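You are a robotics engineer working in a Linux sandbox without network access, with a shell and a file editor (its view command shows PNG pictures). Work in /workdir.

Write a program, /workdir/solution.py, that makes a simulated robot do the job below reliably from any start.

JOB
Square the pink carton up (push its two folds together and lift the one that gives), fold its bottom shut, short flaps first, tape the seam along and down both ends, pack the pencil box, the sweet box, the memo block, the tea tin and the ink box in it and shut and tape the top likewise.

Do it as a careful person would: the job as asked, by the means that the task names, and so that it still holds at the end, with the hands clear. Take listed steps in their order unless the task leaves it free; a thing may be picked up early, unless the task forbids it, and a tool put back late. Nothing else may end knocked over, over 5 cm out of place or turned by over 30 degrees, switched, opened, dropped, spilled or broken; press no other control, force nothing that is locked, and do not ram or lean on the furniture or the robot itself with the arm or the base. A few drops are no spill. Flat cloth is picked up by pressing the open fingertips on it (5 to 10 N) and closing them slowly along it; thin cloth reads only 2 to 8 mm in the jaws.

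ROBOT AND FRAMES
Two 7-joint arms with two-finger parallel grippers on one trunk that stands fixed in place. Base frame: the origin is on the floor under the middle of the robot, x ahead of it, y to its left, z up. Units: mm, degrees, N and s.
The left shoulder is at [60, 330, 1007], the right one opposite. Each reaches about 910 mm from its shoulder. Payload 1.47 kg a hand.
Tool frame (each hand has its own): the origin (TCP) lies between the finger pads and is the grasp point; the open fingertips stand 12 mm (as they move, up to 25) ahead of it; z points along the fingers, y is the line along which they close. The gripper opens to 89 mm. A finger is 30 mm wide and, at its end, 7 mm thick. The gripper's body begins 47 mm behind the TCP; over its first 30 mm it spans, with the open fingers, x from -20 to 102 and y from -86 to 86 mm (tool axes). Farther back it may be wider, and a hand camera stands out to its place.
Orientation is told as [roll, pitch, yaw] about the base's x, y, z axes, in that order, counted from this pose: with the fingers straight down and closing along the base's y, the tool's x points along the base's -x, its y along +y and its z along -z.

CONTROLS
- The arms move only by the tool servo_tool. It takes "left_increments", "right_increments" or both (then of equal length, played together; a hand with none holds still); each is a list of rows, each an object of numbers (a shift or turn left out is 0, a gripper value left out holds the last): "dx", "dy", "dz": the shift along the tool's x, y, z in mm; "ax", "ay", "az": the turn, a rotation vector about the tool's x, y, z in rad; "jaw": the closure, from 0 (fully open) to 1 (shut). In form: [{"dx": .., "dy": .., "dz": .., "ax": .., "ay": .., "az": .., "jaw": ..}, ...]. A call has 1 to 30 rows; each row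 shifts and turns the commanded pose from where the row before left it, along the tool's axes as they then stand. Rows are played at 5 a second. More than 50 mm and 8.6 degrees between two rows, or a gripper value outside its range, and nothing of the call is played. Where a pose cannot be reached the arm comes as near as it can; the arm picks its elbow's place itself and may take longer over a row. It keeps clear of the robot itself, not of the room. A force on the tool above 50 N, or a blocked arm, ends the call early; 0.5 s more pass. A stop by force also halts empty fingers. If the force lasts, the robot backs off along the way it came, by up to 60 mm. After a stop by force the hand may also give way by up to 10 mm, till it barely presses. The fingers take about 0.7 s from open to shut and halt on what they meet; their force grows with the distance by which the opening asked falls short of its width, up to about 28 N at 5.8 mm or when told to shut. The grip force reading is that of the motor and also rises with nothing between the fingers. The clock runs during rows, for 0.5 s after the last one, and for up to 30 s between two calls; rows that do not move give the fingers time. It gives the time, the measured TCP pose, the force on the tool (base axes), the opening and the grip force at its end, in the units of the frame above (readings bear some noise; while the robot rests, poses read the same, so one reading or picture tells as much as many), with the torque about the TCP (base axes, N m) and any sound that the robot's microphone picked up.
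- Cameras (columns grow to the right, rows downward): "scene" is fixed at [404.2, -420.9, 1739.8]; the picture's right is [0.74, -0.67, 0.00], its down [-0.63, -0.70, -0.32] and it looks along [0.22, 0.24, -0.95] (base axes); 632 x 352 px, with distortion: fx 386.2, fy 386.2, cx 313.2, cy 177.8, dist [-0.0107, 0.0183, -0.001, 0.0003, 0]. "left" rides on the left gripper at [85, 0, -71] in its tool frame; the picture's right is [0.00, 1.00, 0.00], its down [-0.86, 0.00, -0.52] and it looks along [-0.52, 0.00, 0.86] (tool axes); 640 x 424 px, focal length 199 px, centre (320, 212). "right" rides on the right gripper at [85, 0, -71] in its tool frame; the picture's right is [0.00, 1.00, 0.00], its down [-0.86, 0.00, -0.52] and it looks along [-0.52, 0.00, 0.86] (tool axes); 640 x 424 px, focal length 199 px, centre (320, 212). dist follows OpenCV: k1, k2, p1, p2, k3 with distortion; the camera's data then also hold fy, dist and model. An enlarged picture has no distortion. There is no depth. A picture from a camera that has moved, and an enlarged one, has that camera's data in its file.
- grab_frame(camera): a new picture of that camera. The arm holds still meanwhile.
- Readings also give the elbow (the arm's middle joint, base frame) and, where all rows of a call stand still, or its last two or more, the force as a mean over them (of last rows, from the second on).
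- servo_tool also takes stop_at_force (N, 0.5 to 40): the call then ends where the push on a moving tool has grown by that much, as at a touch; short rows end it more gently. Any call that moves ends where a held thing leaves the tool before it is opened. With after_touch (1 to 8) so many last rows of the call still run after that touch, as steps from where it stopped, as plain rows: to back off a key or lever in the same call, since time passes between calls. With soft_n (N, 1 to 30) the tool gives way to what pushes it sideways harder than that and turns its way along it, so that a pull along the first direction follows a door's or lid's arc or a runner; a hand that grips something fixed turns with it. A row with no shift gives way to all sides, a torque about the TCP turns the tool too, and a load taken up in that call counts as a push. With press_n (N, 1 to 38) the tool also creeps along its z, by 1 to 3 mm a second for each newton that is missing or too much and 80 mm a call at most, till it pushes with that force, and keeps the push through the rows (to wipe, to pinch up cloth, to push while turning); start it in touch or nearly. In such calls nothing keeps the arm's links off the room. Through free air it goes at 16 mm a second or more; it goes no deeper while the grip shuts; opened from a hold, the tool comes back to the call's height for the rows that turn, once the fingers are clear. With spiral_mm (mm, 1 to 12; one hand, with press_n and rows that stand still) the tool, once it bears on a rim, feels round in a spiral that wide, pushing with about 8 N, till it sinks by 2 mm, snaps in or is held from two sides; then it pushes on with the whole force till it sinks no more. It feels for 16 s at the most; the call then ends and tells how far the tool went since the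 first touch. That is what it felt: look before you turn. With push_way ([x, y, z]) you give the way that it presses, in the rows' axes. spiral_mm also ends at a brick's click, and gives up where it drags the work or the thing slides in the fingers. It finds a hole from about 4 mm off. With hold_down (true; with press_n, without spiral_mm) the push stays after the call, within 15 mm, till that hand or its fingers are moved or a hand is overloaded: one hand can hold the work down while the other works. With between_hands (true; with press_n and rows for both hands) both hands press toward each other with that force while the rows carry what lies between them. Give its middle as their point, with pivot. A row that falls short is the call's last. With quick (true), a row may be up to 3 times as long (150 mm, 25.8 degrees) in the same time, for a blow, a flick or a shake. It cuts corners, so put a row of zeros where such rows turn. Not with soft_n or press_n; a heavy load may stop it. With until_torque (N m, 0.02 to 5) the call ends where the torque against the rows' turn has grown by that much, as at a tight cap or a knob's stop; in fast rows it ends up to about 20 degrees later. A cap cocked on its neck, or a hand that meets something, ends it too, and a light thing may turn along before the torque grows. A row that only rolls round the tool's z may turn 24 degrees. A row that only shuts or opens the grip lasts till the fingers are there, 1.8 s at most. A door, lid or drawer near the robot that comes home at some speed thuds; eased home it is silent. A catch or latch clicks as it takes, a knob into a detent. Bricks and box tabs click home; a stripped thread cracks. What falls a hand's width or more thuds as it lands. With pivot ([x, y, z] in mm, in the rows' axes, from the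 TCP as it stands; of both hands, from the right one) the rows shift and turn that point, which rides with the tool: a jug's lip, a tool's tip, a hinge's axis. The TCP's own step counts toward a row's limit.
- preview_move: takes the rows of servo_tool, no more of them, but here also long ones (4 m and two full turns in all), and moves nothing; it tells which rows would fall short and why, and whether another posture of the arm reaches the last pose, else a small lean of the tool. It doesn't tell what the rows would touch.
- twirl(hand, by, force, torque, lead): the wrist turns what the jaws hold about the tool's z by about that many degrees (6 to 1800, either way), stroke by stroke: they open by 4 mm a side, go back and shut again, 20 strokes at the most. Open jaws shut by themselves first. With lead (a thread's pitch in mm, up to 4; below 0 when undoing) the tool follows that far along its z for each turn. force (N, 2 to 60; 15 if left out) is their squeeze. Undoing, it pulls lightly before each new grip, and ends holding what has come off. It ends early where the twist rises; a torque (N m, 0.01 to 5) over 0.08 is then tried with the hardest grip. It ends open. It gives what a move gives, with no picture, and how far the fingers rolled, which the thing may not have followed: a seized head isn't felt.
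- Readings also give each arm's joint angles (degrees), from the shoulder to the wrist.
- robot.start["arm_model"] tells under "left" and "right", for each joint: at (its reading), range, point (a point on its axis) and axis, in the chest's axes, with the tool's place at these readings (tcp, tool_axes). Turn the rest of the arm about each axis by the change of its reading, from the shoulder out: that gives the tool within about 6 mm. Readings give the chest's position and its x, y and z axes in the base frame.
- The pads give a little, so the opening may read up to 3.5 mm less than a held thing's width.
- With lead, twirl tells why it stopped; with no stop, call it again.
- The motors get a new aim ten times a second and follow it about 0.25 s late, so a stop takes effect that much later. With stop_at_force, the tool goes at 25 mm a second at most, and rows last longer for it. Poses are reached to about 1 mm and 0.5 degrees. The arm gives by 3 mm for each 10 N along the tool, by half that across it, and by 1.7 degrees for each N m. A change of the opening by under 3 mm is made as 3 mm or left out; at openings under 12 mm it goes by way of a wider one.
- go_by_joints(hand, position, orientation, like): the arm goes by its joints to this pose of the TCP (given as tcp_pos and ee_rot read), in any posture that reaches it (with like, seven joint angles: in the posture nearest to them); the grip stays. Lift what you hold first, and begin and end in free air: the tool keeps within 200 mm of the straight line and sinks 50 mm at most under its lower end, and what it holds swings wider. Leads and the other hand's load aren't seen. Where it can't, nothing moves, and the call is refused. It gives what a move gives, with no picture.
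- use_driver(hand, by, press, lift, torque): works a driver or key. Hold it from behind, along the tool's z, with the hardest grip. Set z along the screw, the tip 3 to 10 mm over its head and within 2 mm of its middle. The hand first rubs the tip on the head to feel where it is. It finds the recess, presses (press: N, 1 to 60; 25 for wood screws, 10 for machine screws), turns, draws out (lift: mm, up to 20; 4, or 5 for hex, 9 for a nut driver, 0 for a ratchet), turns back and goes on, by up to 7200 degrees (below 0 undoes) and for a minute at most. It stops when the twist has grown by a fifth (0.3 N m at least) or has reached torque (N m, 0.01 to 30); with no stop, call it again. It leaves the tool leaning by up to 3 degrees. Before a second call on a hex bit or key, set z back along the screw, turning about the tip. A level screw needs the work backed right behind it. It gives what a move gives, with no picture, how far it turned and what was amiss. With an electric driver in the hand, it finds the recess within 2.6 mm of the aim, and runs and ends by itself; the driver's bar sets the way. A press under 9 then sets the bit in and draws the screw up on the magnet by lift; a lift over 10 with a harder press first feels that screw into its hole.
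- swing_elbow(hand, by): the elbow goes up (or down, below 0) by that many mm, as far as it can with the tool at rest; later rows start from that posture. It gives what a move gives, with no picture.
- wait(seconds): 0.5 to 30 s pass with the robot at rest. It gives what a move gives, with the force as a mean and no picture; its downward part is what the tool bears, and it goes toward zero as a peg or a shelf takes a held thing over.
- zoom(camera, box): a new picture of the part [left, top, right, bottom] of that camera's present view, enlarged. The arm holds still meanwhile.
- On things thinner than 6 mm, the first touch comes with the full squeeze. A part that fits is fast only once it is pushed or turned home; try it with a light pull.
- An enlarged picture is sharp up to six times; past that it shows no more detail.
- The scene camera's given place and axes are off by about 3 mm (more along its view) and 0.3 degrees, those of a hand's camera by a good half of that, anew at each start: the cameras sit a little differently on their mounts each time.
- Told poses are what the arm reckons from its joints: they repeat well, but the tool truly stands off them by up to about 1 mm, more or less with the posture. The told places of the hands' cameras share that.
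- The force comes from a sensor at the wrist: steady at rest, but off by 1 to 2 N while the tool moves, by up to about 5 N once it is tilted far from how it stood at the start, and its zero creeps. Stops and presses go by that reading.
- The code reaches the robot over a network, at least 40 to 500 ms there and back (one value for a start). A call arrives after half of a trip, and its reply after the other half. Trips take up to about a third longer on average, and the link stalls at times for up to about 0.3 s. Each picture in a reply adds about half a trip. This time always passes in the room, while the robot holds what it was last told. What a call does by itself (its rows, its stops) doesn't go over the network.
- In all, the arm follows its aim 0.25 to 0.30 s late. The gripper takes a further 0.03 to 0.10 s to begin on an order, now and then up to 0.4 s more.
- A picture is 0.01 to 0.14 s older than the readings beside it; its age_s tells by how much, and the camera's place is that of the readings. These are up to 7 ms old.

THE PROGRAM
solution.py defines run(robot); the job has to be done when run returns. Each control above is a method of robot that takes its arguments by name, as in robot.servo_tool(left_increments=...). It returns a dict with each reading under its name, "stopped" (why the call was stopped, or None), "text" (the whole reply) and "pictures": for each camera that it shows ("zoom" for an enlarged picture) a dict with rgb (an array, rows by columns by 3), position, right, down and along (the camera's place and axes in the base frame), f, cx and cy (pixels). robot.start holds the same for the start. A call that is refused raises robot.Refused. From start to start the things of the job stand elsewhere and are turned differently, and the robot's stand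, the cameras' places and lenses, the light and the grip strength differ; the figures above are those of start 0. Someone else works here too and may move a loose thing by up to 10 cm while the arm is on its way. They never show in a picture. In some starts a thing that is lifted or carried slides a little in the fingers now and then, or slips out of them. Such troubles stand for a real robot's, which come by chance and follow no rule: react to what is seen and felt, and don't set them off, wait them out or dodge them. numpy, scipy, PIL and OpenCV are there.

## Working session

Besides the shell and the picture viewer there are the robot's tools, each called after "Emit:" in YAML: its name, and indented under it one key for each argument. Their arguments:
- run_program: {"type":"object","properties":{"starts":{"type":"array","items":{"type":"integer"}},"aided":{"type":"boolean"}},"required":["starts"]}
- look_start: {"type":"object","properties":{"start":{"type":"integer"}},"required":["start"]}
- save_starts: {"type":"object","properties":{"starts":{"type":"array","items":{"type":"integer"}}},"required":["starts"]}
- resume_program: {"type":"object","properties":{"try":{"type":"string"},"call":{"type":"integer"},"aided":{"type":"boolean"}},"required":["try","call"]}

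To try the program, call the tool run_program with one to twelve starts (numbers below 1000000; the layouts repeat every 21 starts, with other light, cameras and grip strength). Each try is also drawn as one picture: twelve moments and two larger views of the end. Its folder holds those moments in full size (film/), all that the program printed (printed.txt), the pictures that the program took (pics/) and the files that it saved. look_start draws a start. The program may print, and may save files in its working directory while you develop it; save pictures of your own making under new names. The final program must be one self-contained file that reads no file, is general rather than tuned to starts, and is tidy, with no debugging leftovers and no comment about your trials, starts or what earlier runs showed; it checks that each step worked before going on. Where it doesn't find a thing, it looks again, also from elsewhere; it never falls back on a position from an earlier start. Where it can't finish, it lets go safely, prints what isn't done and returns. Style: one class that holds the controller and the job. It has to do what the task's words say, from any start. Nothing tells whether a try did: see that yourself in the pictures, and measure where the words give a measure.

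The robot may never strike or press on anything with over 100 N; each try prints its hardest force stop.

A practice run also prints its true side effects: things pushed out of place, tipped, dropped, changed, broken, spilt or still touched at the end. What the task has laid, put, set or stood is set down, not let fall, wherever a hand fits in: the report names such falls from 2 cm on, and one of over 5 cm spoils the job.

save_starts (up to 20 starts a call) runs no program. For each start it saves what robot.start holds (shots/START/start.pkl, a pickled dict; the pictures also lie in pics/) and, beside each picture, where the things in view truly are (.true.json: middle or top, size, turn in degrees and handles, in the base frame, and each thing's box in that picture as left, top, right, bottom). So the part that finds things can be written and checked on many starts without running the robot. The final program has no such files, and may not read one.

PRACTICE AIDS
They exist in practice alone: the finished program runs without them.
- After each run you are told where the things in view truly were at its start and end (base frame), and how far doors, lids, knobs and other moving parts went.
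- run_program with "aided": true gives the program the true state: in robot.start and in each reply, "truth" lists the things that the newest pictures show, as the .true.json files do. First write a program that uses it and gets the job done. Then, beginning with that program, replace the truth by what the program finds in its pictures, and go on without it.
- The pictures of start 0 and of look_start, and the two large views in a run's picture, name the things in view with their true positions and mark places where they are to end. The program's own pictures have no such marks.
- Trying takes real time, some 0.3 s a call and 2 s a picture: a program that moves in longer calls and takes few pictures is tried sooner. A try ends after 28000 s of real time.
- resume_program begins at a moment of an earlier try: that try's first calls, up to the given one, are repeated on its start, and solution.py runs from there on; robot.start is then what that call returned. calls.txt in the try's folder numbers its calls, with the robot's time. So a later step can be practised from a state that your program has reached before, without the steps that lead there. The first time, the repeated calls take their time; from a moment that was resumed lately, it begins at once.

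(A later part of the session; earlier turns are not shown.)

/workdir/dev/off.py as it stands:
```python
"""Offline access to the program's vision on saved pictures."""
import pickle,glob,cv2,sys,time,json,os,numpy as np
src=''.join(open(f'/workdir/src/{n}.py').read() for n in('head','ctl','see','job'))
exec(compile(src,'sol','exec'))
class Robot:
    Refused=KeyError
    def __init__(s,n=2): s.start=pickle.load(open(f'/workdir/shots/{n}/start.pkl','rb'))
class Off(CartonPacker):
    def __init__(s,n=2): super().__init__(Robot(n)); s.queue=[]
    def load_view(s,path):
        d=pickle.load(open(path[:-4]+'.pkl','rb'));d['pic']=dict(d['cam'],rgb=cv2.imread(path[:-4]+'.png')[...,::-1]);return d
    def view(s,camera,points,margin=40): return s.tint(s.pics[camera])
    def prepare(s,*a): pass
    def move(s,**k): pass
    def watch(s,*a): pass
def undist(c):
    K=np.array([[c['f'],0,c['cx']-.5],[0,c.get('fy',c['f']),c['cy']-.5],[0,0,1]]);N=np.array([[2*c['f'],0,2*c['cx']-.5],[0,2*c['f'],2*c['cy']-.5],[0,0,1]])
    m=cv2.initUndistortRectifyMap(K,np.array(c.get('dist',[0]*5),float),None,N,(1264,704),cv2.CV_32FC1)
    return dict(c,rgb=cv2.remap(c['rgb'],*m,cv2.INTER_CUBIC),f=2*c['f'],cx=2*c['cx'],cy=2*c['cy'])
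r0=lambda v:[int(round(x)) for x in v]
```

```bash
cd /workdir && sed -n 1,400p src/job.py
```

```text
    # ------------------------------------------------------- handling the goods

    def grasp_pose(self, name, centre, grasp):
        """The left hand's pose with its fingers on the sides of a good that stands at `centre`."""
        way, tilt, offset, height = grasp
        point = (centre + way * (offset + 0.12 * tilt)
                 + Z * (max(4.0, height - 0.2 * abs(tilt)) + 16 * abs(sin(tilt))))
        return tip_at(point, leaning(way, tilt, way), opening=self.size[name][1])

    def pick_path(self, name, grasp):
        """From a look straight down on a good, by way of its grasp, to the lift."""
        centre = self.goods[name][0]
        position, axes = pose = self.grasp_pose(name, centre, grasp)
        beyond = (position + axes @ HAND_CAMERA - centre) @ grasp.way - 15
        return [(position + 120 * Z - beyond * grasp.way, axes), raised(pose, 50), pose,
                raised(pose, 50)]

    def grasp_ways(self, name, yaw):
        length, width, _ = self.size[name]
        period = 180 if length != width else 30 if name == "tea tin" else 90
        return [heading(yaw + turn) for turn in range(0, 360, period)]

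    def gap(self, points, but):
        """The least distance from points on the table to the other goods and the flat carton."""
        things = [(*self.goods[name], self.size[name][:2]) for name in self.goods
                  if name != but and name not in self.packed]
        if self.is_flat():
            things.append((self.centre + heading(self.yaw) * (LEFT_FOLD + RIGHT_FOLD) / 2,
                           self.yaw, (RIGHT_FOLD - LEFT_FOLD, 2 * (LONG_HINGE + FLAP))))
        beyond = [np.abs((points - centre) @ turned(Z, yaw))[:, :2] - vec(*size) / 2
                  for centre, yaw, size in things]
        return min((np.linalg.norm(np.maximum(part, 0), axis=1).min() for part in beyond),
                   default=np.inf)

    def room_for(self, name, centre, yaw, fingers=True):
        """The gap round a good at this place, and round the fingers that grip it there."""
        length, width, _ = self.size[name]
        points = [(x * length / 2, y * width / 2, 0) for x in np.linspace(-1, 1, 7) for y in (-1, 0, 1)]
        if fingers:
            points += [(x, y * (width / 2 + 20), 0) for x in (-16, 0, 16) for y in (-1, 1)]
        return self.gap(centre + np.array(points) @ turned(Z, yaw).T, name)

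    def finger_room(self, name, way):
        reach = self.size[name][1] / 2 + 20
        points = [way * x + np.cross(Z, way) * y for x in (-16, 0, 16) for y in (-reach, reach)]
        return self.gap(self.goods[name][0] + np.array(points), name)

    def clear_of_carton(self, path):
        """Whether the hand keeps off the open carton, with its long flaps splayed, at these poses."""
        points = np.concatenate([position + HAND @ axes.T for position, axes in path])
        u, v, z = np.abs((points - self.centre) @ turned(Z, self.yaw)).T
        return not ((u < HALF_LONG + 8) & (v < np.clip(z - 18, 85, 135)) & (z < 180)).any()

    def choose_grasp(self, name, after, tilts, offset=0.0, height=None):
        """The left hand's easiest grasp of a good, given the poses `after` it; or None."""
        height = self.size[name][2] - 26 if height is None else height
        for tilt in tilts:
            options = []
            for way in self.grasp_ways(name, self.goods[name][1]):
                grasp, room = Grasp(way, tilt, offset, height), self.finger_room(name, way)
                path = self.pick_path(name, grasp)
                if room > 1 and (self.is_flat() or self.clear_of_carton(path)):
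                    ease = self.best_posture("left", path + after(grasp), wide=False)[0]
                    options.append((ease - 2 * max(0, 10 - room), grasp))
            ease, grasp = max(options, key=lambda option: option[0], default=(-np.inf, None))
            if ease > 20:
                return grasp
        return None

    def pick(self, name, grasp, after):
        """Look at a good from close by and, if it lies as expected, grip it."""
        expected, size, path = self.goods[name][0], self.size[name], self.pick_path(name, grasp)
        self.prepare("left", path + after(grasp))
        self.move(left=path[0] + (OPEN,), step=45)
        self.settle("left")
        self.require(self.sight_good(name), f"the {name} is not seen")
        centre, yaw = self.goods[name]
        ways = self.grasp_ways(name, yaw)
        way = grasp.way if len(ways) > 4 else max(ways, key=lambda other: other @ grasp.way)
        self.require(np.linalg.norm(centre - expected) < 25 and way @ grasp.way > cos(15)
                     and size == self.size[name], f"the {name} lies otherwise than thought")
        pose = self.grasp_pose(name, centre, grasp._replace(way=way))
        self.move(left=[raised(pose, 65) + (size[1] + 20,), raised(pose, 42)])
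        self.require(not self.move(left=pose, step=5, touch=5), "the fingers met something")
        self.require(abs(self.jaws("left", 0) - size[1]) < 6, f"the {name} was missed")
        self.load["left"], self.grasp = name, grasp

    def lower(self, pose):
        """Lower the left hand's load to a pose; gives how far over that it met something."""
        touched = self.move(left=raised(pose, -10), step=4, touch=3)
        self.require(not self.lost("left"), "a held thing slipped out")
        self.require(touched, "a good found nothing to stand on")
        return self.pose("left")[0][2] - pose[0][2]

    def let_go(self, hand, opening):
        self.load[hand] = None
        self.jaws(hand, opening)

    def drag(self, hand, start, goal, opening):
        """Press the fingertips on a flat thing and slide it over the table, if it is felt there."""
        self.prepare(hand, [raised(start, 100), start, goal, raised(goal, 100)])
        self.move(**{hand: [raised(start, 100) + (opening,), raised(start, 24)]}, step=45)
        self.settle(hand)
        if self.move(**{hand: raised(start, -10)}, step=3, touch=3):
            depth = self.pose(hand)[0][2] - start[0][2] - 2.5
            self.move(**{hand: [raised(start, depth), raised(goal, depth)]}, step=14, turn=3)
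        self.move(**{hand: [raised(self.aim[hand], 15), raised(self.aim[hand], 100)]}, step=25)
        self.settle(hand)

    def pull_nearer(self, name):
        """Slide a good that cannot be gripped where it lies toward free room near the left arm."""
        centre, yaw = self.goods[name]
        length, width, height = self.size[name]
        toward = bearing(vec(620, 190, TABLE) - centre)
        least = min(6, self.room_for(name, centre, yaw, False))
        shifts = [far * heading(toward + turn) for turn in (0, 30, -30, 60, -60, 90, -90)
                  for far in (120, 60)]
        shifts = [shift for shift in shifts if (centre + shift)[1] < self.table_edge - 70
                  and all(self.room_for(name, centre + share * shift, yaw, False) >= least
                          for share in (0.25, 0.5, 0.75, 1))]
        frame = turned(Z, yaw)
        for rim, shift, tilt, hand in product((width / 2, 6), shifts[:2], (20, 42, 58), SIDE):
            limit = vec(length / 2 - rim, width / 2 - rim, 0)
            point = centre + frame @ np.clip((self.shoulder(hand) - centre) @ frame, -limit, limit)
            outward = unit(point - self.shoulder(hand))
            start = tip_at(point + height * Z, leaning(outward, tilt, outward), -16)
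            goal = start[0] + shift, start[1]
            ease = self.best_posture(hand, [raised(start, 100), start, goal], wide=False)[0]
            if ease > (10 if rim > 6 else -100):
                return self.drag(hand, start, goal, 22 if rim > 6 else 0)
        raise RuntimeError(f"the {name} is out of reach")

    def parking_spot(self, name):
        x, inset = PARKING[name][int(self.table_edge < 305)]
        return vec(x, self.table_edge - inset, TABLE)

    def spots_at_hand(self):
        """Spots beside the carton at which the left hand can grip from straight above."""
        return [vec(x, self.table_edge - inset, TABLE) for inset, x in product((45, 130), (640, 560, 710))
                if self.table_edge - inset > 170]

    def stand_at(self, spot):
        """Stand the good in the left hand on a spot, lengthwise along the table's left edge."""
        name, (position, axes) = self.load["left"], self.aim["left"]
        pose = self.grasp_pose(name, spot, self.grasp._replace(way=X))
        height = max(position[2] - pose[0][2], 60)
        self.move(left=[(vec(*position[:2], pose[0][2] + height), axes), raised(pose, height),
                        raised(pose, 44)], step=25)
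        self.require(self.lower(pose) < 15, "something is in the way")
        self.let_go("left", self.size[name][1] + 20)
        self.goods[name] = spot, 0.0
        self.move(left=raised(pose, 100))

    def park(self, name, spots):
        """Move a good to the first of some spots that is free and in reach, else slide it nearer."""
        for spot in spots:
            def after(grasp):
                pose = self.grasp_pose(name, spot, grasp._replace(way=X))
                return [raised(pose, 60), pose]

            if np.linalg.norm(spot - self.goods[name][0]) > 16 and self.room_for(name, spot, 0) > 5:
                if grasp := self.choose_grasp(name, after, (0, 15, 28, 42, -20)):
                    self.pick(name, grasp, after)
                    return self.stand_at(spot)
        self.pull_nearer(name)
        self.survey_goods()

    def clear_table(self):
        """Move the goods out of the way of the carton and the hands."""
        self.find_flat()
        self.survey_goods()
        tries = dict.fromkeys(GOODS, 0)
        by_the_way = [vec(x, y, TABLE) for y in (110, 40, 180) for x in (680, 580)]
        while waiting := [name for name in GOODS
                          if np.linalg.norm(self.goods[name][0] - self.parking_spot(name)) > 16]:
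            name = min(waiting, key=lambda name: (
                np.linalg.norm(self.goods[name][0] - self.shoulder("left")) + 100 * tries[name]
                + 400 * (self.room_for(name, self.parking_spot(name), 0) <= 5)))
            tries[name] += 1
            self.require(tries[name] < 7, f"the {name} could not be moved aside")
            self.park(name, [self.parking_spot(name)] + by_the_way)

    # ---------------------------------------------------------------- squaring

    def close_in(self, **ways):
        """Go the last stretch to the carton by feel, and make sure that nobody has moved it."""
        touched = self.move(**ways, step=15, touch=8)
        self.require(not touched and self.still_there(), "the carton is not where it was seen")

    def bring_flat_carton(self):
        """Slide the flat carton to the working place."""
        def fingers(point, yaw):
            return tip_at(point + 105 * heading(yaw) + 9 * Z, tool_axes(-Z, heading(yaw + 90)),
                          opening=OPEN)

        for _ in range(6):
            self.go_to_rest()
            self.find_flat()
            if np.linalg.norm(self.centre - FLAT_SPOT) < 20 and abs(self.yaw + 90) < 7:
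                return self.look_at_tube(2)
            self.drag("right", fingers(self.centre, self.yaw), fingers(FLAT_SPOT, -90), OPEN)
        raise RuntimeError("the flat carton could not be brought within reach")

    def fold_pose(self, angle, squeeze, lift, across=0.0):
        """The right fingers at the right fold of the carton, when that is open by `angle`."""
        along = heading(self.yaw)
        point = (self.centre + along * (RIGHT_FOLD - squeeze - 150 * (1 - cos(angle)))
                 + Z * (lift + 150 * (sin(angle) - sin(2))) + across * np.cross(Z, along))
        return tip_at(point, tool_axes(-Z, along), -16, 44)

    def push_folds(self, height):
        """Push the two folds together, and lift the right one from that height over the table."""
        along, right = heading(self.yaw), self.fold_pose

        def left(squeeze, lift, lean=2):
            point = self.centre + along * (LEFT_FOLD + squeeze) + Z * (lift + 32 * (sin(lean) - sin(2)))
            return tip_at(point, leaning(along, lean, -along), -16, 44)

        self.move(left=[left(-30, 200) + (44,), left(-12, 70), left(-12, 25)],
                  right=[right(2, -30, 200) + (44,), right(2, -12, 70), right(2, -12, 25)])
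        self.close_in(left=left(-12, 8), right=right(2, -12, 8))
        self.require(self.move(left=left(-12, -6), step=1.5, touch=2), "the table was not felt")
        low = self.pose("left")[0][2] - left(0, 0)[0][2] + 0.8
        self.require(self.move(right=right(2, -12, -6), step=1.5, touch=2), "the table was not felt")
        high = self.pose("right")[0][2] - right(2, 0, 0)[0][2] + height
        plan = ((2, -8), (2, 8), (4, 12), (4, 26), (7, 25), (10, 22), (15, 16), (22, 11), (32, 8))
        self.move(left=[left(squeeze, low) for _, squeeze in plan],
                  right=[right(angle, squeeze, high - max(0, angle - 15) / 6)
                         for angle, squeeze in plan], step=4)
        if abs(self.force("left") @ along) < 14:
            # The fold has given way.
            plan = ((45, 4, 2), (55, 3, 2), (66, 2, 10), (77, 2, 18), (87, 2, 24))
            lefts = [left(squeeze + 1, low, lean) for _, squeeze, lean in plan]
            rights = [right(angle, squeeze, high - 3 - angle / 22) for angle, squeeze, _ in plan]
            self.move(left=lefts, right=rights, step=6)
            self.wait(7)
            self.move(left=lefts[::-1] + [left(0, low)] * 2,
                      right=[right(angle, squeeze, high - 6) for angle, squeeze in
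                             ((82, 0), (77, 0), (66, 0), (55, 0), (45, -2), (35, -5), (25, -12))],
                      step=8)
            self.angle = 31.0
        self.move(left=[left(-14, low + 2), left(-20, 200)],
                  right=[right(25, -25, high), right(25, -35, 160)], step=20)

    def open_tube(self):
        if self.is_flat():
            self.bring_flat_carton()
            self.push_folds((7.5, 9.5, 6.0)[self.attempt % 3])
            self.look_at_tube(self.angle)
        self.require(not self.is_flat(), "the carton did not open")

    def square_up(self):
        """Pin the lowest flap and bend the carton well past square, so that it stays square."""
        along = heading(self.yaw)
        across = np.cross(Z, along)
        pinning = leaning(across, 65, Z)

        def pin(back, lift):
            return tip_at(self.centre + 20 * along - back * across + lift * Z, pinning, -16, 35)

        def wall(angle):
            point = (self.centre + along * (105 + 133 * cos(angle)) - 20 * across
                     + Z * (1.5 + 133 * sin(angle)))
            return tip_at(point, tool_axes(-Z, along), -16, 44)

        def fold(angle, squeeze=0, lift=-14):
            return self.fold_pose(angle, squeeze, lift, -20)

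        entry = [(self.centre - 190 * along - 230 * across + 260 * Z, pinning), pin(215, 110),
                 pin(180, 35), pin(170, 14), pin(112, 11)]
        self.prepare("left", entry)
        self.move(left=[entry[0] + (35,)] + entry[1:3], right=[fold(20, -25, 150) + (44,), fold(20, -20, 60)])
        self.close_in(left=entry[3:], right=[fold(20, -18, 35), fold(20, -14)])
        self.require(self.move(left=pin(112, -8), step=3, touch=4), "the flap was not felt")
        self.move(left=raised(self.pose("left"), -14))
        self.move(right=[fold(angle) for angle in range(20, 86, 5)]
                  + [wall(angle) for angle in range(95, 136, 5)], step=10)
        self.wait(8)
        self.move(right=[wall(angle) for angle in range(130, 89, -10)]
                  + [fold(angle, -3) for angle in (80, 70, 60)] + [fold(60, -30, 127)], step=15)
        self.move(left=[pin(112, 13), pin(200, 30), entry[1], entry[0]], step=25)
        self.look_at_tube(90)
        self.require(self.angle > 70, "the carton does not stay square")

    # ---------------------------------------------------------- turning it over

    def roll_over(self, start, goal, ways, half, rolls, swing):
        """Clamp the carton between both hands and roll it about the line between them.

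        `start` and `goal` are that line's middle, `ways` its yaws, `swing` its top height.
        """
        def pose(hand, share, gap, height):
            line = heading(ways[0] + (ways[1] - ways[0]) * share)
            out = SIDE[hand] * line
            axes = turned(line, rolls[0] + (rolls[1] - rolls[0]) * share) @ leaning(-out, 60, Z)
            middle = start + (goal - start) * share
            return tip_at(vec(*middle[:2], height) + out * (half + gap), axes, 16, 45)

        top = TABLE + swing
        arc = [(0, start[2] + 20), (0.15, top - 8), (0.3, top), (0.5, top + 2), (0.7, top),
               (0.85, top - 8), (1, goal[2] + 15), (1, goal[2] + 2)]
        for hand in SIDE:
            self.prepare(hand, [pose(hand, 0, 110, TABLE + 280), pose(hand, 0, 50, start[2])]
                         + [pose(hand, share, 0, height) for share, height in arc]
                         + [pose(hand, 1, 110, TABLE + 280)])
        self.move(**{hand: [pose(hand, 0, 110, TABLE + 280) + (53,), pose(hand, 0, 95, start[2] + 50)]
                     for hand in SIDE})
        self.close_in(**{hand: pose(hand, 0, 25, start[2]) for hand in SIDE})
        self.move(**{hand: pose(hand, 0, -8, start[2]) for hand in SIDE}, step=5)
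        squeeze = (self.force("left") - self.force("right")) @ heading(ways[0]) / 2
        self.require(squeeze > 4, "the carton is not between the hands")
        self.move(**{hand: [pose(hand, share, -8, height) for share, height in arc]
                     for hand in SIDE}, step=10, turn=4)
        self.move(**{hand: pose(hand, 1, 6, goal[2] + 2) for hand in SIDE}, step=4)
        self.move(**{hand: [pose(hand, 1, 40, goal[2] + 2), pose(hand, 1, 110, TABLE + 280)]
                     for hand in SIDE})

    def stand_bottom_up(self):
        middle = self.centre + heading(self.yaw) * 75 * cos(self.angle) + HALF_WIDE * Z
        self.roll_over(middle, BOX_SPOT + ON_FLAPS * Z, (self.yaw + 180, 90), HALF_LONG + 1.5,
                       (-40, 50), 160)
        self.centre, self.yaw = BOX_SPOT, -90.0
        self.look_at_box(ON_FLAPS, 0, 0)

    def tip_on_end(self):
        self.roll_over(self.centre + ON_FLAPS * Z, BOX_SPOT + (HALF_LONG + 1.5) * Z,
                       (self.yaw + 90, 90), HALF_WIDE + 1.5, (-62, 28), 176)
        self.centre, self.yaw = BOX_SPOT, 0.0
        self.look_at_end()

    def stand_upright(self):
        # The hands clamp near the walls' upper edge, so that they stay well over the table.
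        start = self.centre + (HALF_LONG + 1.5) * Z - 28 * heading(self.yaw)
        self.roll_over(start, PACKING_SPOT + (ON_BOTTOM + 28) * Z, (self.yaw + 90, 90),
                       HALF_WIDE + 1.5, (-62, 28), 148)
        self.centre, self.yaw = PACKING_SPOT, 0.0
        self.look_at_box(ON_BOTTOM, 0, 0)

    # ------------------------------------------------------------------- flaps

    def sides(self):
        """The way from the carton to the left hand: the normal of its walls that is nearest y."""
        return heading(90 + wrap(self.yaw, 90))

    def stands_at(self, spot, yaw):
        return np.linalg.norm(self.centre - spot) < 25 and abs(self.yaw - yaw) < 7

    def flap_pose(self, hand, half, hinge, angle, lean, gap=0.0, radius=52.0, face=1):
        """Fingertips on the outer (1) or inner (-1) face of the flap on that hand's side."""
        out = SIDE[hand] * self.sides()
        axes = leaning(-out, lean, out)
        board, normal = Z * cos(angle) - out * sin(angle), out * cos(angle) + Z * sin(angle)
        clear = 1.5 + gap + 16 * abs(axes[:, 0] @ normal)
        point = self.centre + half * out + hinge * Z + radius * board + face * clear * normal
        return tip_at(point, axes)

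    def swing_to(self, spot, yaw, level):
        """Pinch the long flap on the near or right side and slide the carton round by it."""
        def pinch(share, back=0):
            out = heading(self.yaw + (yaw - self.yaw) * share - 90)
            board = Z * cos(self.flaps[3]) - out * sin(self.flaps[3])
            centre = self.centre + (spot - self.centre) * share
            point = centre + HALF_WIDE * out + (level + LONG_HINGE) * Z + (54 + back) * board
            return point, tool_axes(-board, np.cross(Z, out))

        if self.stands_at(spot, yaw):
            return
        arc = [pinch(share) for share in np.linspace(0, 1, 12)]
        entry, leave = raised(pinch(0, 60), 40), raised(pinch(1, 60), 40)
        self.prepare("right", [entry] + arc + [leave])
        self.move(left=self.rest_pose("left"), right=[entry + (50,), pinch(0, 60)], step=45)
        self.close_in(right=arc[0])
        self.require(1.5 < self.jaws("right", 0) < 8, "the flap was missed")
        self.move(right=arc, step=12, turn=5)
        self.jaws("right", 44)
        self.move(right=[pinch(1, 60), leave], step=25)
        self.centre, self.yaw = spot, yaw
        self.look_again()
        self.require(self.stands_at(spot, yaw), "the carton did not follow the hand")

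    def fold_short_flaps(self, level, splay):
        """Card keeps three fifths of a bend, so the flaps are bent far into the carton."""
        def pose(hand, angle, gap=0, radius=52):
            return self.flap_pose(hand, HALF_LONG, level + SHORT_HINGE, angle,
                                  np.interp(angle, (100, 150), (25, 10)), gap, radius)

        self.swing_to(BOX_SPOT, -90.0, level)
        self.move(**{hand: pose(hand, 0, 50, 120) + (18,) for hand in SIDE})
        self.close_in(**{hand: pose(hand, 0, 20) for hand in SIDE})
        self.move(**{hand: [pose(hand, angle) for angle in range(0, 151, 10)] for hand in SIDE},
                  step=10)
        self.wait(7)
        self.move(**{hand: [pose(hand, angle) for angle in range(140, 59, -20)]
                     + [pose(hand, 50, 70)] for hand in SIDE}, step=18)
        self.require(self.look_at_box(level, 90, -splay)[::2].min() > 70, "a short flap stands up")

    def fold_long_flaps(self, level, splay):
        """These cannot be bent past shut, so they spring back part of the way till they are taped."""
        def pose(hand, angle, gap=0, radius=50):
            # A flap that leans out is met at its edge, and by the fingers' side.
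```

```bash
cd /workdir && sed -n 400,770p src/job.py; cat src/tail.py
```

```text
            # A flap that leans out is met at its edge, and by the fingers' side.
            radius += np.interp(angle, (-50, -30), (12, 0))
            return self.flap_pose(hand, HALF_WIDE, level + LONG_HINGE, angle,
                                  np.interp(angle, (-30, 0), (45, 30)), gap, radius)

        self.swing_to(BOX_SPOT, SEAM_YAW, level)
        self.move(**{hand: raised(pose(hand, -splay, 25), 70) + (44,) for hand in SIDE})
        self.close_in(**{hand: pose(hand, -splay, 25) for hand in SIDE})
        self.move(**{hand: [pose(hand, angle) for angle in np.linspace(-splay, 90, 14)]
                     + [pose(hand, 90, -8)] for hand in SIDE}, step=8)
        self.wait(4)
        self.move(**{hand: [pose(hand, angle) for angle in (80, 65, 50, 35)] + [pose(hand, 35, 50)]
                     for hand in SIDE}, step=12)
        self.require(self.look_at_box(level, 90, 53)[1::2].min() > 40, "a long flap stands up")

    def splay_long_flaps(self):
        """Bend the long top flaps outward, to make room for the hand."""
        def pose(hand, angle, gap=0, radius=55):
            return self.flap_pose(hand, HALF_WIDE, ON_BOTTOM + LONG_HINGE, angle, 20, gap, radius, -1)

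        self.swing_to(PACKING_SPOT, 0.0, ON_BOTTOM)
        self.move(**{hand: [pose(hand, 0, -20, 130) + (44,), pose(hand, 0, 12, 100)] for hand in SIDE})
        self.close_in(**{hand: pose(hand, 0, 12) for hand in SIDE})
        self.move(**{hand: [pose(hand, angle) for angle in np.linspace(0, -SPLAY / 0.6, 10)]
                     for hand in SIDE}, step=10)
        self.wait(6)
        self.move(**{hand: [pose(hand, angle) for angle in (-65, -50, -35)] + [pose(hand, -35, 0, 130)]
                     for hand in SIDE}, step=15)
        self.require(self.look_at_box(ON_BOTTOM, 0, -SPLAY)[1::2].max() < -28, "a long flap stands up")

    # ------------------------------------------------------------------ taping

    @staticmethod
    def gun_grip(frame, origin, grip):
        """The hand's pose on the handle of a gun that has these axes and origin."""
        return origin + frame @ vec(grip[0], 0, grip[1]), frame @ leaning(X, grip[2], X)

    def gun_axes(self, lean):
        """The gun's axes over the seam, its handle leaning toward the robot's end."""
        travel = -heading(self.yaw)
        head, side = -Z * cos(lean) - travel * sin(lean), np.cross(Z, travel)
        return np.column_stack([head, np.cross(side, head), side])

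    def roller_at(self, point, lean):
        """The hand's pose that puts the roller at a point."""
        frame = self.gun_axes(lean)
        return self.gun_grip(frame, point - frame @ ROLLER, self.grip)

    def lying_grip(self, middle, yaw):
        return self.gun_grip(turned(Z, yaw), middle + GUN_HEIGHT * Z, self.grip)

    def take_gun(self):
        self.grip = GUN_GRIP
        for _ in range(4):
            found = self.find_gun()
            for _ in range(3):
                above = raised(self.lying_grip(*found), 140)
                self.prepare("right", [above, raised(above, -140)])
                self.move(right=above, step=45)
                self.settle("right")
                expected, found = found, self.sight_gun(*found)
                if found is None or np.linalg.norm(found[0] - expected[0]) < 25:
                    break
            if found is None:
                continue
            grip = self.lying_grip(*found)
            self.move(right=[raised(grip, 70) + (49,), raised(grip, 55)])
            if not self.move(right=grip, step=5, touch=6) and 17 < self.jaws("right", 0) < 27:
                seen = self.sight_grip()
                if seen is not None and np.abs(seen - GUN_GRIP).max() < 7:
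                    self.load["right"] = "tape gun"
                    self.grip_error = seen - GUN_GRIP
                    self.gun_home = self.gun_home or found
                    self.move(right=[raised(grip, 20), raised(grip, 130)], step=22)
                    return
            self.jaws("right", 49)
            self.move(right=raised(grip, 140))
        raise RuntimeError("the tape gun could not be taken")

    def check_grip(self):
        """Follow the gun as it slides in the fingers; it must still be held well."""
        seen = self.sight_grip()
        self.require(seen is not None, "the tape gun is not seen in the hand")
        self.grip = seen - self.grip_error
        self.require((np.abs(self.grip - GUN_GRIP) < (14, 8, 7)).all(), "the tape gun has slid")

    def return_gun(self):
        self.move(right=raised(self.lying_grip(*self.gun_home), 130), step=25)
        seen = self.sight_grip()
        self.grip = self.grip if seen is None else seen - self.grip_error
        grip = self.lying_grip(*self.gun_home)
        self.move(right=[raised(grip, 130), raised(grip, 25)], step=22)
        self.move(right=raised(grip, -4), step=3, touch=5)
        self.require(not self.lost("right"), "a held thing slipped out")
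        self.let_go("right", 49)
        self.gun_home = None
        self.move(right=[raised(grip, 60), raised(grip, 200)])

    def seam(self, level, k, height, across=0.0):
        """A point by its place along the seam toward the robot, over the top, and to the left."""
        return (self.centre - k * heading(self.yaw) + across * heading(self.yaw + 90)
                + (level + LONG_HINGE + 1.5 + height) * Z)

    def gauge_gun(self):
        """Beside the carton: weigh the gun at both leans, and feel its length on the table."""
        aside = vec(*self.seam(0, -60, 0, -230)[:2], TABLE + ROLLER_RADIUS)
        self.move(right=self.roller_at(aside + 150 * Z, 55), step=25)
        leant = self.force("right")
        self.move(right=self.roller_at(aside + 70 * Z, 3), step=25)
        self.gun_tare = self.force("right"), leant
        self.settle("right")
        self.check_grip()
        self.move(right=self.roller_at(aside + 20 * Z, 3), step=15)
        self.require(self.move(right=self.roller_at(aside - 12 * Z, 3), step=2, touch=2.5),
                     "the tape gun did not touch the table")
        longer = self.pose("right")[0][2] - self.roller_at(aside, 3)[0][2] + 1
        self.grip, self.grip_error = self.grip - longer * X, self.grip_error + longer * X
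        self.move(right=self.roller_at(aside + 60 * Z, 3))
        self.settle("right")
        self.drift = np.zeros(3)

    def roller_force(self, lean):
        """The force on the roller: the reading less that of the gun in free air."""
        upright, leant = self.gun_tare
        force = self.force("right") - upright - (leant - upright) * (lean - 3) / 52
        self.require(np.linalg.norm(force) < 18 and 17 < self.opening("right") < 28,
                     "the tape gun is caught")
        return force

    def press_roller(self, point, lean, normal, push, learn=True):
        """Bring the roller to a point of a surface, and learn from the force where that lies."""
        frame = self.gun_axes(lean)
        give = frame @ (GUN_GIVE * (normal @ frame))
        self.move(right=self.roller_at(point + self.drift - push * give, lean), step=4, turn=2)
        excess = self.roller_force(lean) @ normal - push
        if learn and (excess > 0 or self.opening("right") < 24):
            self.drift = self.drift + normal * (normal @ give) * np.clip(0.9 * excess, -3, 4)
        return push + excess

    def meet_surface(self, point, lean, normal, push):
        for _ in range(12):
            if abs(self.press_roller(point, lean, normal, push) - push) < 1.3:
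                return
        raise RuntimeError("the roller does not bear on the carton")

    def run_tape(self, level):
        """Run the tape up the far end, along the seam and down the near end, and cut it."""
        along, end = heading(self.yaw), HALF_LONG + 1.5 + ROLLER_RADIUS
        place = partial(self.seam, level)

        def gun(k, height, lean, across=0.0):
            return self.roller_at(place(k, height, across) + self.drift, lean)

        def hold(height, opening=62):
            """The left fingers astride the seam, one on each long flap."""
            return tip_at(place(50, height), leaning(heading(self.yaw - 30), 35, Z), -16, 62) + (opening,)

        def anchor(height, across=58):
            """The left fingers beside the tape's way."""
            return tip_at(place(10, height, across), leaning(heading(self.yaw - 90), 55, Z), -16, 62)

        self.gauge_gun()
        self.prepare("left", [hold(130)[:2], hold(0)[:2], anchor(50, 90), anchor(0)])
        self.move(left=[hold(130, 80), hold(75, 80)])
        self.close_in(left=hold(44, 80))
        self.move(left=[hold(30, 75), hold(15, 66), hold(0), hold(-13)], step=5)
        self.require(self.force("left")[2] > 8, "the long flaps were missed")

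        self.move(right=[gun(-end - 22, -55, 3, -170), gun(-end - 22, -55, 3), gun(-end - 10, -55, 3)])
        self.check_grip()
        self.drift = 5 * along
        self.meet_surface(place(-end, -55), 3, along, WALL_PUSH)
        for height in (-42, -29, -16, -4):
            self.press_roller(place(-end, height), 3, along, WALL_PUSH)
        self.move(right=[gun(11 - end, 7.5, 3), gun(18 - end, 7.5, 3)], step=2)
        for k in (-100, -92, -80, -65):
            self.press_roller(place(k, ROLLER_RADIUS), 3, Z, TOP_PUSH)

        # The tape holds the flaps by now, and the left hand makes way.
        self.move(left=[hold(30), anchor(50, 90), anchor(15)], step=20)
        self.move(left=anchor(-12), step=3)
        self.meet_surface(place(-65, ROLLER_RADIUS), 3, Z, TOP_PUSH)
        for k, lean in zip(np.linspace(-50, 96, 11), np.linspace(8, 55, 11)):
            self.press_roller(place(k, ROLLER_RADIUS), lean, Z, TOP_PUSH)
        while self.press_roller(place(k, ROLLER_RADIUS), 55, Z, TOP_PUSH, learn=False) > 2.5:
            self.require(k < end + 15, "the roller did not pass the near edge")
            k += 2
        self.drift = self.drift - along * (k + 10 - end)
        self.meet_surface(place(end, -4), 55, -along, WALL_PUSH)
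        for height in (-15, -28, -41, -55):
            self.press_roller(place(end, height), 55, -along, WALL_PUSH)
        # Tilting the gun up brings the blade to the wall.
        self.move(right=gun(end - 5, -52, 35), turn=2)
        self.move(right=gun(end + 8, -52, 30), step=3, turn=2)
        self.move(right=[gun(end + 40, -50, 30), gun(end + 30, 0, 25, -170), gun(0, 40, 3, -260)],
                  step=25)
        self.move(left=[anchor(10), anchor(80, 120)], step=15)

    def tape(self, level):
        if self.attempt and self.is_taped(level):
            return
        if not self.stands_at(BOX_SPOT, SEAM_YAW):
            height = max(level, ON_BOTTOM + 28)
            self.roll_over(self.centre + height * Z, BOX_SPOT + height * Z,
                           (self.yaw + 90, SEAM_YAW + 90), HALF_WIDE + 1.5, (0, 0), height + 24)
            self.centre, self.yaw = BOX_SPOT, SEAM_YAW
            self.look_again()
        self.move(left=self.rest_pose("left"), step=45)
        self.take_gun()
        self.run_tape(level)
        self.return_gun()
        self.go_to_rest()
        self.require(self.is_taped(level), "the tape does not lie as it should")

    # ----------------------------------------------------------------- packing

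    def in_carton(self, u, v, height=0.0):
        return self.centre + turned(Z, self.yaw) @ vec(u, v, height)

    def push_aside(self, name, hand_place, push):
        """Shut the fingers beside a good that was just set down, and slide it along the floor."""
        way = unit(self.in_carton(*push) - self.centre)
        camera = self.aim["left"][1][:, 0]
        start = self.in_carton(*hand_place, 20) - way * (self.size[name][1] / 2 + 12)

        def finger(forward, lift, lean):
            return tip_at(start + forward * way + lift * Z, leaning(way, lean, camera), opening=0)

        above, end = self.size[name][2] - 2, np.linalg.norm(push) + 5.5
        self.move(left=(vec(*self.aim["left"][0][:2], finger(0, above, 0)[0][2]), self.aim["left"][1]),
                  step=10)
        self.jaws("left", 0)
        self.move(left=finger(0, above, -10), step=10)
        if not self.move(left=finger(0, 0, -10), step=5, touch=4):
            self.move(left=finger(end, 0, 10), step=6, touch=8)
            self.move(left=finger(end - 12, 0, 5), step=6)

    def pack(self, name):
        """Put a good in its place; if that is taken time and again, on what lies in the middle."""
        place, hand_place, push = PACKING[name]
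        self.swing_to(PACKING_SPOT, 0.0, ON_BOTTOM)
        self.go_to_rest(["right"])
        # The camera stands out from the hand, toward the side of the carton that has room for it.
        side = (1, 0) if name == "pencil box" else (0, -np.sign(hand_place[1]))
        way = self.in_carton(*side) - self.centre
        offset = np.subtract(hand_place, place[:2]) @ side

        def after(grasp):
            pose = self.grasp_pose(name, self.in_carton(*place), grasp._replace(way=way))
            over = raised(pose, 178 - place[2])
            return [(over[0] + (200 - hand_place[1]) * heading(self.yaw + 90), over[1]), over, pose]

        if self.attempt:
            self.survey_goods()
        for _ in range(4):
            if name in self.packed:
                return
            height = max(self.size[name][2] - 26, 20 * abs(side[1]) - place[2])
            if grasp := self.choose_grasp(name, after, (0,), offset, height):
                break
            self.park(name, self.spots_at_hand())
        self.require(grasp, f"the {name} cannot be gripped from above")
        self.pick(name, grasp, after)
        beside, over, pose = after(grasp)
        self.move(left=[raised(self.aim["left"], 60), beside, over], step=30)
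        self.require(self.still_there(), "the carton is not where it was seen")
        self.move(left=raised(pose, 130 - place[2]), step=16)
        early, room = self.lower(pose), 12
        if early > room and self.attempt > 1:
            pose = pose[0] - place[0] * heading(self.yaw), pose[1]
            self.move(left=[over, raised(pose, 130 - place[2])], step=16)
            early, room, push = self.lower(pose), 97 - place[2] - self.size[name][2], None
        self.require(early <= room, "something is in the way")
        self.let_go("left", self.size[name][1] + 7)
        self.packed.append(name)
        if push:
            self.push_aside(name, hand_place, push)
        self.move(left=[raised(self.aim["left"], 30), over, raised(over, 40)], step=15)
        self.look_again()

    # ----------------------------------------------------------------- the job

    def steps_of_job(self):
        def shut(end, level, splay):
            return [(f"fold the {end}'s short flaps", partial(self.fold_short_flaps, level, splay)),
                    (f"fold the {end}'s long flaps", partial(self.fold_long_flaps, level, splay)),
                    (f"tape the {end}", partial(self.tape, level))]

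        return [("check the cameras", self.calibrate),
                ("move the goods aside", self.clear_table),
                ("open the carton", self.open_tube),
                ("square the carton up", self.square_up),
                ("stand it bottom up", self.stand_bottom_up),
                *shut("bottom", ON_FLAPS, 0),
                ("tip it on one end", self.tip_on_end),
                ("stand it upright", self.stand_upright),
                ("bend the long top flaps out", self.splay_long_flaps),
                *[(f"pack the {name}", partial(self.pack, name)) for name in GOODS],
                *shut("top", ON_BOTTOM, SPLAY)]

    def back_off(self, hand):
        """Lift a hand clear from wherever it is, and draw it to its own side of the table."""
        position, axes = self.pose(hand)
        if self.load[hand] is None or self.lost(hand):
            self.let_go(hand, self.opening(hand) + 12)
        elif self.load[hand] == "tape gun":
            frame = axes @ leaning(X, self.grip[2], X).T
            roller = position + frame @ (ROLLER - self.grip[0] * X)
            position = position + 15 * unit((roller - self.centre) * (1, 1, 0))
        height = max(position[2] + 60, TABLE + 280)
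        for point in (position, vec(*position[:2], height), vec(570, 255 * SIDE[hand] - 75, height)):
            with suppress(RuntimeError):
                self.move(**{hand: (point, axes)}, step=20, slack=80)

    def empty_hands(self):
        """Get clear, stand a held good on a free spot, and put the tape gun back."""
        for hand in SIDE:
            self.back_off(hand)
        if name := self.load["left"]:
            spots = [self.goods[name][0]] + self.spots_at_hand()
            free = [spot for spot in spots if self.room_for(name, spot, 0) > 5] or spots
            self.stand_at(free[self.attempt // 2 % len(free)])
        if self.gun_home:
            if not self.load["right"]:
                self.take_gun()
            self.return_gun()
        self.go_to_rest()

    def persist(self, name, step):
        """Run a step, which checks its own result, and begin it anew after a mishap."""
        for attempt in range(ATTEMPTS):
            self.attempt = attempt
            try:
                if attempt:
                    self.empty_hands()
                    if self.look_again:
                        self.look_again()
                step()
                return True
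            except self.troubles as trouble:
                print(f"Attempt {attempt + 1} to {name} failed: {trouble}")
        return False

    def give_up(self):
        """Leave nothing in the hands; what cannot be put back is set down where it is held."""
        with suppress(*self.troubles):
            self.empty_hands()
        for hand in SIDE:
            if self.load[hand]:
                position, axes = self.pose(hand)
                with suppress(*self.troubles):
                    self.move(**{hand: (vec(*position[:2], TABLE), axes)}, step=10, touch=4)
                    self.let_go(hand, OPEN)

    def work(self):
        todo = self.steps_of_job()
        while todo and self.persist(*todo[0]):
            todo.pop(0)
        if todo:
            self.give_up()
            print("Not done:", "; ".join(name for name, _ in todo))
        with suppress(*self.troubles):
            self.go_to_rest()
def run(robot):
    CartonPacker(robot).work()
```

```bash
cd /workdir && cat dev/over.py; cat dev/l.sh; cat dev/vg.py; cat dev/model.py | head -80
```

```text
# ======================================================== development overlay
import inspect, pickle, sys, time, traceback
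LOG = open("log.txt", "w", buffering=1)
JOINTS = open("joints.txt", "w", buffering=1)
def log(*a): print(*a, file=LOG)
def r0(v): return [int(round(x)) for x in v]
SKIP = {"move", "play", "call", "jaws", "wait", "jump", "grab", "snap", "<lambda>", "<dictcomp>", "<listcomp>"}

class Spy:
    def __init__(s, robot):
        s.r, s.n, s.start, s.Refused, s.truth, s.quiet = robot, CFG.get("call", 0), dict(robot.start), robot.Refused, {}, False
        s.start.setdefault("arm_model", MODEL)
        s.note(robot.start)
        if "call" in CFG: s.start["pictures"] = {c: s.grab_frame(camera=c)["pictures"][c] for c in ("scene", "left", "right")}
    def note(s, out):
        for t in out.get("truth") or []: s.truth[t["name"]] = t
    def __getattr__(s, name):
        f = getattr(s.r, name)
        def call(**kw):
            fr = inspect.currentframe().f_back
            while fr.f_code.co_name in SKIP: fr = fr.f_back
            where = f"{fr.f_code.co_name}:{fr.f_lineno}"
            try: out = f(**kw)
            except s.Refused as e:
                log("REFUSED", where, name, str(e)[:300]); s.n += 1; raise
            s.n += 1; s.note(out)
            if name in ("servo_tool", "wait", "go_by_joints"):
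                txt = out["text"]; extra = ""
                for line in txt.split("\n"):
                    if re.search("heard|out of reach|short|near|itself", line): extra += " | " + line.strip().replace("hand out of reach, approached as far as the arm can", "OOR")[:110]
                print(s.n, where, r0(out["left_joint angles"]), r0(out["right_joint angles"]), r0(out["left_tcp_pos"]), r0(out["right_tcp_pos"]), file=JOINTS)
                hands = "".join(k[0].upper() for k in kw if k.endswith("increments")) or kw.get("hand", "w")[0]
                log(f"{s.n} t{out['t']:.0f} {where} {hands} L{r0(out['left_wrist_force'])} R{r0(out['right_wrist_force'])} w{out['left_grip_width']:.0f}/{out['right_grip_width']:.0f}"
                    + (" STOP " + re.sub("stopped in |the force on the tool changed by as much.*", "", out["stopped"])[:70] if out["stopped"] else "") + extra)
            return out
        return call

class Dev(CartonPacker):
    def __init__(s, robot):
        super().__init__(Spy(robot)); s.k = 0; s.truth = s.robot.truth
    def snap(s, name, cams=("scene", "left", "right"), at=None, half=230):
        s.k += 1; pics = {}
        for cam in cams:
            out = s.robot.grab_frame(camera=cam); pics[cam] = out["pictures"][cam]
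        if at is not None:
            p = pics.get("scene") or s.scenecam
            d = at - np.array(p["position"]); z = d @ np.array(p["along"])
            u, v, h = p["cx"] + p["f"] * (d @ np.array(p["right"])) / z, p["cy"] + p["f"] * (d @ np.array(p["down"])) / z, p["f"] * half / z
            box = [int(max(0, u - h * 1.3)), int(max(0, v - h)), int(min(631, u + h * 1.3)), int(min(351, v + h))]
            pics["zoom"] = s.robot.zoom(camera="scene", box=box)["pictures"]["zoom"]
        if "scene" in pics: s.scenecam = pics["scene"]
        tag = f"{s.k:02d}{name}"
        for cam, p in pics.items():
            if cam != "scene" or at is None: cv2.imwrite(f"{tag}_{cam[0]}.png", p["rgb"][..., ::-1])
        meta = {c: {k: v for k, v in p.items() if k != "rgb"} for c, p in pics.items()}
        pickle.dump(dict(cams=meta, truth=dict(s.truth), centre=s.centre, yaw=s.yaw, goods=dict(s.goods),
                         poses={h: s.pose(h) for h in SIDE}), open(tag + ".pkl", "wb"))
        log("  >", tag, s.brief())
    def brief(s):
        T = s.truth; o = ""
        if "pink carton" in T:
            t = T["pink carton"]; o += f"front{r0(t['centre'])} yaw{t['yaw']:.0f} tilt{t['tilt']:.0f} "
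        if "pink carton inside" in T: o += f"in{r0(T['pink carton inside']['top'])} "
        if "pink carton left wall" in T: o += f"tube{T['pink carton left wall']['now']:.0f} "
        for end in ("bottom", "top"):
            o += end[0].upper() + "[" + " ".join(f"{w[0]}{T[n]['now']:.0f}" for w in ("left", "right", "front", "back") if (n := f"pink carton {w} {end} flap") in T) + "] "
        return o
    def peek(s, name): s.snap(name, ("scene",), at=s.centre + 90 * Z)

    def mount_error(s, pictures):
        s.k += 1; pickle.dump(pictures, open(f"cal{s.k}.pkl", "wb"))
        e = super().mount_error(pictures); log("  mount", np.round(e, 2)); return e
    def view(s, camera, points, margin=40):
        p = super().view(camera, points, margin); s.k += 1
        fr = inspect.currentframe().f_back
        while fr.f_code.co_name in ("pink_sight", "fit_carton", "<listcomp>"): fr = fr.f_back
        tag = f"v{s.k:03d}_{fr.f_code.co_name}_{camera[0]}"; s.tag = tag
        cv2.imwrite(tag + ".png", p["rgb"][..., ::-1])
        args = {k: v for k, v in fr.f_locals.items() if k in ("name", "level", "short", "long", "middle", "yaw", "angle")}
        pickle.dump(dict(cam={k: p[k] for k in ("position", "right", "down", "along", "f", "cx", "cy")}, truth=dict(s.truth), args=args,
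                         shape=s.shape, centre=s.centre, yaw=s.yaw, poses={h: s.pose(h) for h in SIDE}, goods=dict(s.goods), edge=s.table_edge, packed=list(s.packed)), open(tag + ".pkl", "wb"))
        return p

class Checked(Dev):
    """Runs on the real vision, and logs its error where the truth is given."""
    def good_error(s, name):
        if name not in s.goods: return name[:3] + " MISSED"
        o = f"{name[:3]}{r0(s.goods[name][0][:2])}{s.goods[name][1]:.0f}" + "!side" * (s.size[name] != GOODS[name])
        if name in s.truth:
            t = s.truth[name]; e = s.goods[name][0][:2] - t["centre"][:2]
            o += f" e{r0(e)}{wrap(s.goods[name][1] - t['yaw'], 90) * (name != 'tea tin'):.0f}" + f" tilt{t['tilt']}" * (t["tilt"] > 5)
        return o
    def survey_goods(s):
        try: super().survey_goods()
        finally: log("  >", s.tag, "edge", s.table_edge, *[s.good_error(name) for name in GOODS if name not in s.packed])
    def sight_good(s, name):
        seen = super().sight_good(name); log("  >", s.tag, s.good_error(name), "" if seen else "MISSED"); return seen
    def front(s):
        t = s.truth["pink carton"]; return vec(*t["centre"][:2], TABLE), t["yaw"]
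    def fit(s, *a):
        got = super().fit(*a); s.agreement = got[1]; return got
    def find_flat(s):
        super().find_flat(); o = ""
        if "pink carton" in s.truth: m, y = s.front(); o = f"e{r0((s.centre - m)[:2])}{s.yaw - y:.1f}"
        log("  >", s.tag, r0(s.centre[:2]), round(s.yaw), o)
    def look_at_tube(s, *a):
        super().look_at_tube(*a); o = ""
        if "pink carton" in s.truth: m, y = s.front(); o = f"e{r0((s.centre - m)[:2])}{s.yaw - y:.1f} {s.angle - s.truth['pink carton left wall']['now']:.1f}"
        log("  >", s.tag, r0(s.centre[:2]), round(s.yaw), "tube", round(s.angle), o, f"q{s.agreement:.2f}")
    def look_at_end(s):
        super().look_at_end(); log("  >", s.tag, r0(s.centre[:2]), round(s.yaw), s.brief()[:50], f"q{s.agreement:.2f}")
    def still_there(s):
        got = super().still_there()
        if not got: log("  >", s.tag, "MOVED", s.brief())
        return got
    def look_at_box(s, *a):
        got = super().look_at_box(*a); o = ""
        if "pink carton" in s.truth:
            front, y = s.front(); yaw = s.yaw + wrap(y - s.yaw, 180); n = heading(yaw + 90); c = front + HALF_WIDE * n * np.sign(n @ (s.centre - front))
            o = f"e{r0((s.centre - c)[:2])}{s.yaw - yaw:.1f} " + s.brief()[s.brief().find("B["):]
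        log("  >", s.tag, r0(s.centre[:2]), round(s.yaw), r0(got), o, f"q{s.agreement:.2f}")
        if s.packed and s.truth:
            T = s.truth; log("    in:", *[f"{n[:3]}{r0((T[n]['centre'] - s.centre) @ turned(Z, s.yaw))}{wrap(T[n]['yaw'] - s.yaw, 180):.0f}" + f"tilt{T[n]['tilt']:.0f}" * (T[n]["tilt"] > 3) for n in s.packed if n in T])
        return got
    def persist(s, name, step):
        i = [n for n, _ in s.steps_of_job()].index(name)
        if not CFG.get("from", 0) <= i <= CFG.get("to", 99): return True
        log(f"== STAGE {i} {name} after call {s.robot.n} centre {r0(s.centre[:2])} yaw {s.yaw:.0f}")
        def logged():
            try: step()
            except Exception:
                log("  at", *[f"{f.name}:{f.lineno}" for f in traceback.extract_tb(sys.exc_info()[2])[1:-1]])
                if s.attempt < 3: s.snap("fail", at=s.centre + 90 * Z)
                raise
        return super().persist(name, logged)
    def gun_seen(s, p):
        got = super().gun_seen(p); t = s.truth.get("blue tape gun")
        log("  >", s.tag, got and (r0(got[0][:2]), round(got[1])), got and t and f"e{r0(got[0][:2] - t['handles'][0][:2])}{got[1] - t['yaw']:.1f}"); return got
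    def sight_grip(s):
        got = super().sight_grip(); t = s.truth.get("blue tape gun"); o = ""
        if t:
            p, R = s.pose("right"); G = R @ leaning(X, GUN_SLANT, X).T; g = vec(40, 0, 4)
            o = f"true handle {r0(G.T @ (t['handles'][0] - p) + g)} centre {r0(G.T @ (t['centre'] - p) + g - vec(94, 17.5, 0))}"
        log("  >", s.tag, None if got is None else np.round(got, 1), o); return got
    def press_roller(s, point, lean, normal, push, learn=True):
        f = super().press_roller(point, lean, normal, push, learn); a = heading(s.yaw)
        log(f"     k{-(point - s.centre) @ a:.0f} z{point[2]:.0f} lean{lean:.0f} f{f:.1f} drift {-s.drift @ a:.1f} {s.drift[2]:.1f} w{s.opening('right'):.1f}"); return f
    def tape_runs(s, *a):
        got = super().tape_runs(*a); log("  >", s.tag, "tape", got); return got

_print = print
def print(*a, **k):
    if "file" not in k: _print("  !!", *a, file=LOG)
    _print(*a, **k)

def run(robot):
    d = Checked(robot)
    try:
        if "setup" in CFG: CFG["setup"](d)
        d.work()
        d.watch(d.sides()); d.snap("end", at=d.centre + 90 * Z)
        log("== END")
    except Exception as e:
        log(traceback.format_exc()[-900:]); print("CRASHED", repr(e))
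#!/bin/bash
# l.sh [run|last] [from-pattern]: compact log
d=$( [ -z "$1" -o "$1" = last ] && ls -d /workdir/runs/* | tail -1 || ls -d /workdir/runs/$1* | head -1 )
sed -n "/${2:-.}/,/${3:-@@@}/p" $d/log.txt | sed 's/ L\[-\?[01], -\?[01], -\?[01]\]//; s/ R\[-\?[01], -\?[01], -\?[01]\]//; s/, /,/g; s/the held thing left the tool.*/held/' | grep -vE '^[0-9]+ t[0-9]+ [a-z_]+:[0-9]+ [LRlrw]+ w[0-9]+/[0-9]+$' | grep -v '^ *[~^]*$' | { [ -n "$P" ] && cat || grep -vE '^     k|press_roller:'; } | cut -c1-${W:-150}
# vg.py [name] : find goods in all saved pictures, report misses
exec(open('/workdir/dev/off.py').read())
names=[n for n in GOODS if len(sys.argv)<2 or n[:3] in sys.argv[1:]]
stat={};bad=[]
for f in sorted(glob.glob('/workdir/runs/04[1-9]_*/v*.png')+glob.glob('/workdir/runs/0[5-9]*/v*.png')):
    kind=next((k for k in('sight_good','survey_goods','look_down') if k in f),None)
    if not kind: continue
    d=Off(); v=d.load_view(f); d.table_edge=v['edge']; p=None
    for name in names:
        t=v['truth'].get(name)
        if not t or name in v['packed'] or (kind=='sight_good' and v['args']['name']!=name): continue
        c=vec(*t['centre'][:2],TABLE); px=project(v['pic'],c+oblong(100,100)+20*Z)
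        if t['centre'][2]>770 or kind!='sight_good' and((px<0).any() or (px>vec(*v['pic']['rgb'].shape[1::-1])).any()): continue
        p=p or d.tint(v['pic']); ok=d.find_good(p,name); key=(kind[:6],name[:3]); s=stat.setdefault(key,[0,0,0,[]]); s[0]+=1
        e=np.linalg.norm(d.goods[name][0]-c) if ok else 0
        side=ok and d.size[name]!=GOODS[name] and t['tilt']<10
        ye=abs(wrap(d.goods[name][1]-t['yaw'],90))*(name!='tea tin') if ok else 0
        if not ok: s[1]+=1
        elif e>(4 if kind=='sight_good' else 12) or side or ye>(4 if kind=='sight_good' else 12): s[2]+=1
        else: s[3].append(e); continue
        if kind=='sight_good' or e>12: bad.append(f"{f[14:].split('_'+kind)[0]}:{name[:3]}:{'miss' if not ok else f'{e:.0f}/{ye:.0f}'+'side'*side}")
for k,s in sorted(stat.items()): print(*k,'n',s[0],'miss',s[1],'bad',s[2],f'mean {np.mean(s[3] or [0]):.1f}',end='; ')
print();print(*bad)
MODEL={'left': {'at': [-56.75, -15.32, 7.23, 115.32, 1.92, 79.97, 129.94], 'range': [[-175.0, 175.0], [-116.0, 118.0], [-175.0, 175.0], [-3.0, 181.0], [-175.0, 175.0], [-95.0, 178.0], [-175.0, 175.0]], 'point': [[60.0, 330.0, 0.0], [60.0, 330.0, 0.0], [17.6, 265.3, 282.6], [50.6, 303.7, 296.3], [277.6, 571.1, 312.5], [277.6, 571.1, 312.5], [326.3, 629.3, 215.4]], 'axis': [[0.0, 0.0, -1.0], [-0.8362, 0.5484, 0.0], [0.1449, 0.2209, -0.9645], [-0.763, 0.6456, 0.0333], [-0.6314, -0.7553, 0.1756], [-0.7672, 0.6414, 0.0003], [0.0012, 0.0009, 1.0]], 'slides': [False, False, False, False, False, False, False], 'tcp': [326.1, 629.2, 65.6], 'tool_axes': [[-1.0, -0.0008, 0.0012], [-0.0008, 1.0, -0.0009], [-0.0012, -0.0009, -1.0]]}, 'right': {'at': [42.47, -8.0, -13.3, 115.45, -1.97, 72.26, -150.1], 'range': [[-175.0, 175.0], [-116.0, 118.0], [-175.0, 175.0], [-3.0, 181.0], [-175.0,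 175.0], [-95.0, 178.0], [-175.0, 175.0]], 'point': [[60.0, -330.0, 0.0], [60.0, -330.0, 0.0], [29.9, -357.5, 290.1], [75.4, -332.3, 297.3], [380.1, -160.3, 267.2], [380.1, -160.3, 267.2], [446.1, -122.4, 170.3]], 'axis': [[0.0, 0.0, 1.0], [-0.6752, 0.7377, 0.0], [-0.1027, -0.094, 0.9903], [-0.489, 0.8717, 0.032], [0.8263, 0.4747, -0.3032], [-0.4983, 0.867, -0.0008], [0.0018, 0.0001, -1.0]], 'slides': [False, False, False, False, False, False, False], 'tcp': [446.4, -122.4, 20.5], 'tool_axes': [[-1.0, 0.0002, -0.0018], [0.0002, 1.0, 0.0001], [0.0018, 0.0001, -1.0]]}}
```

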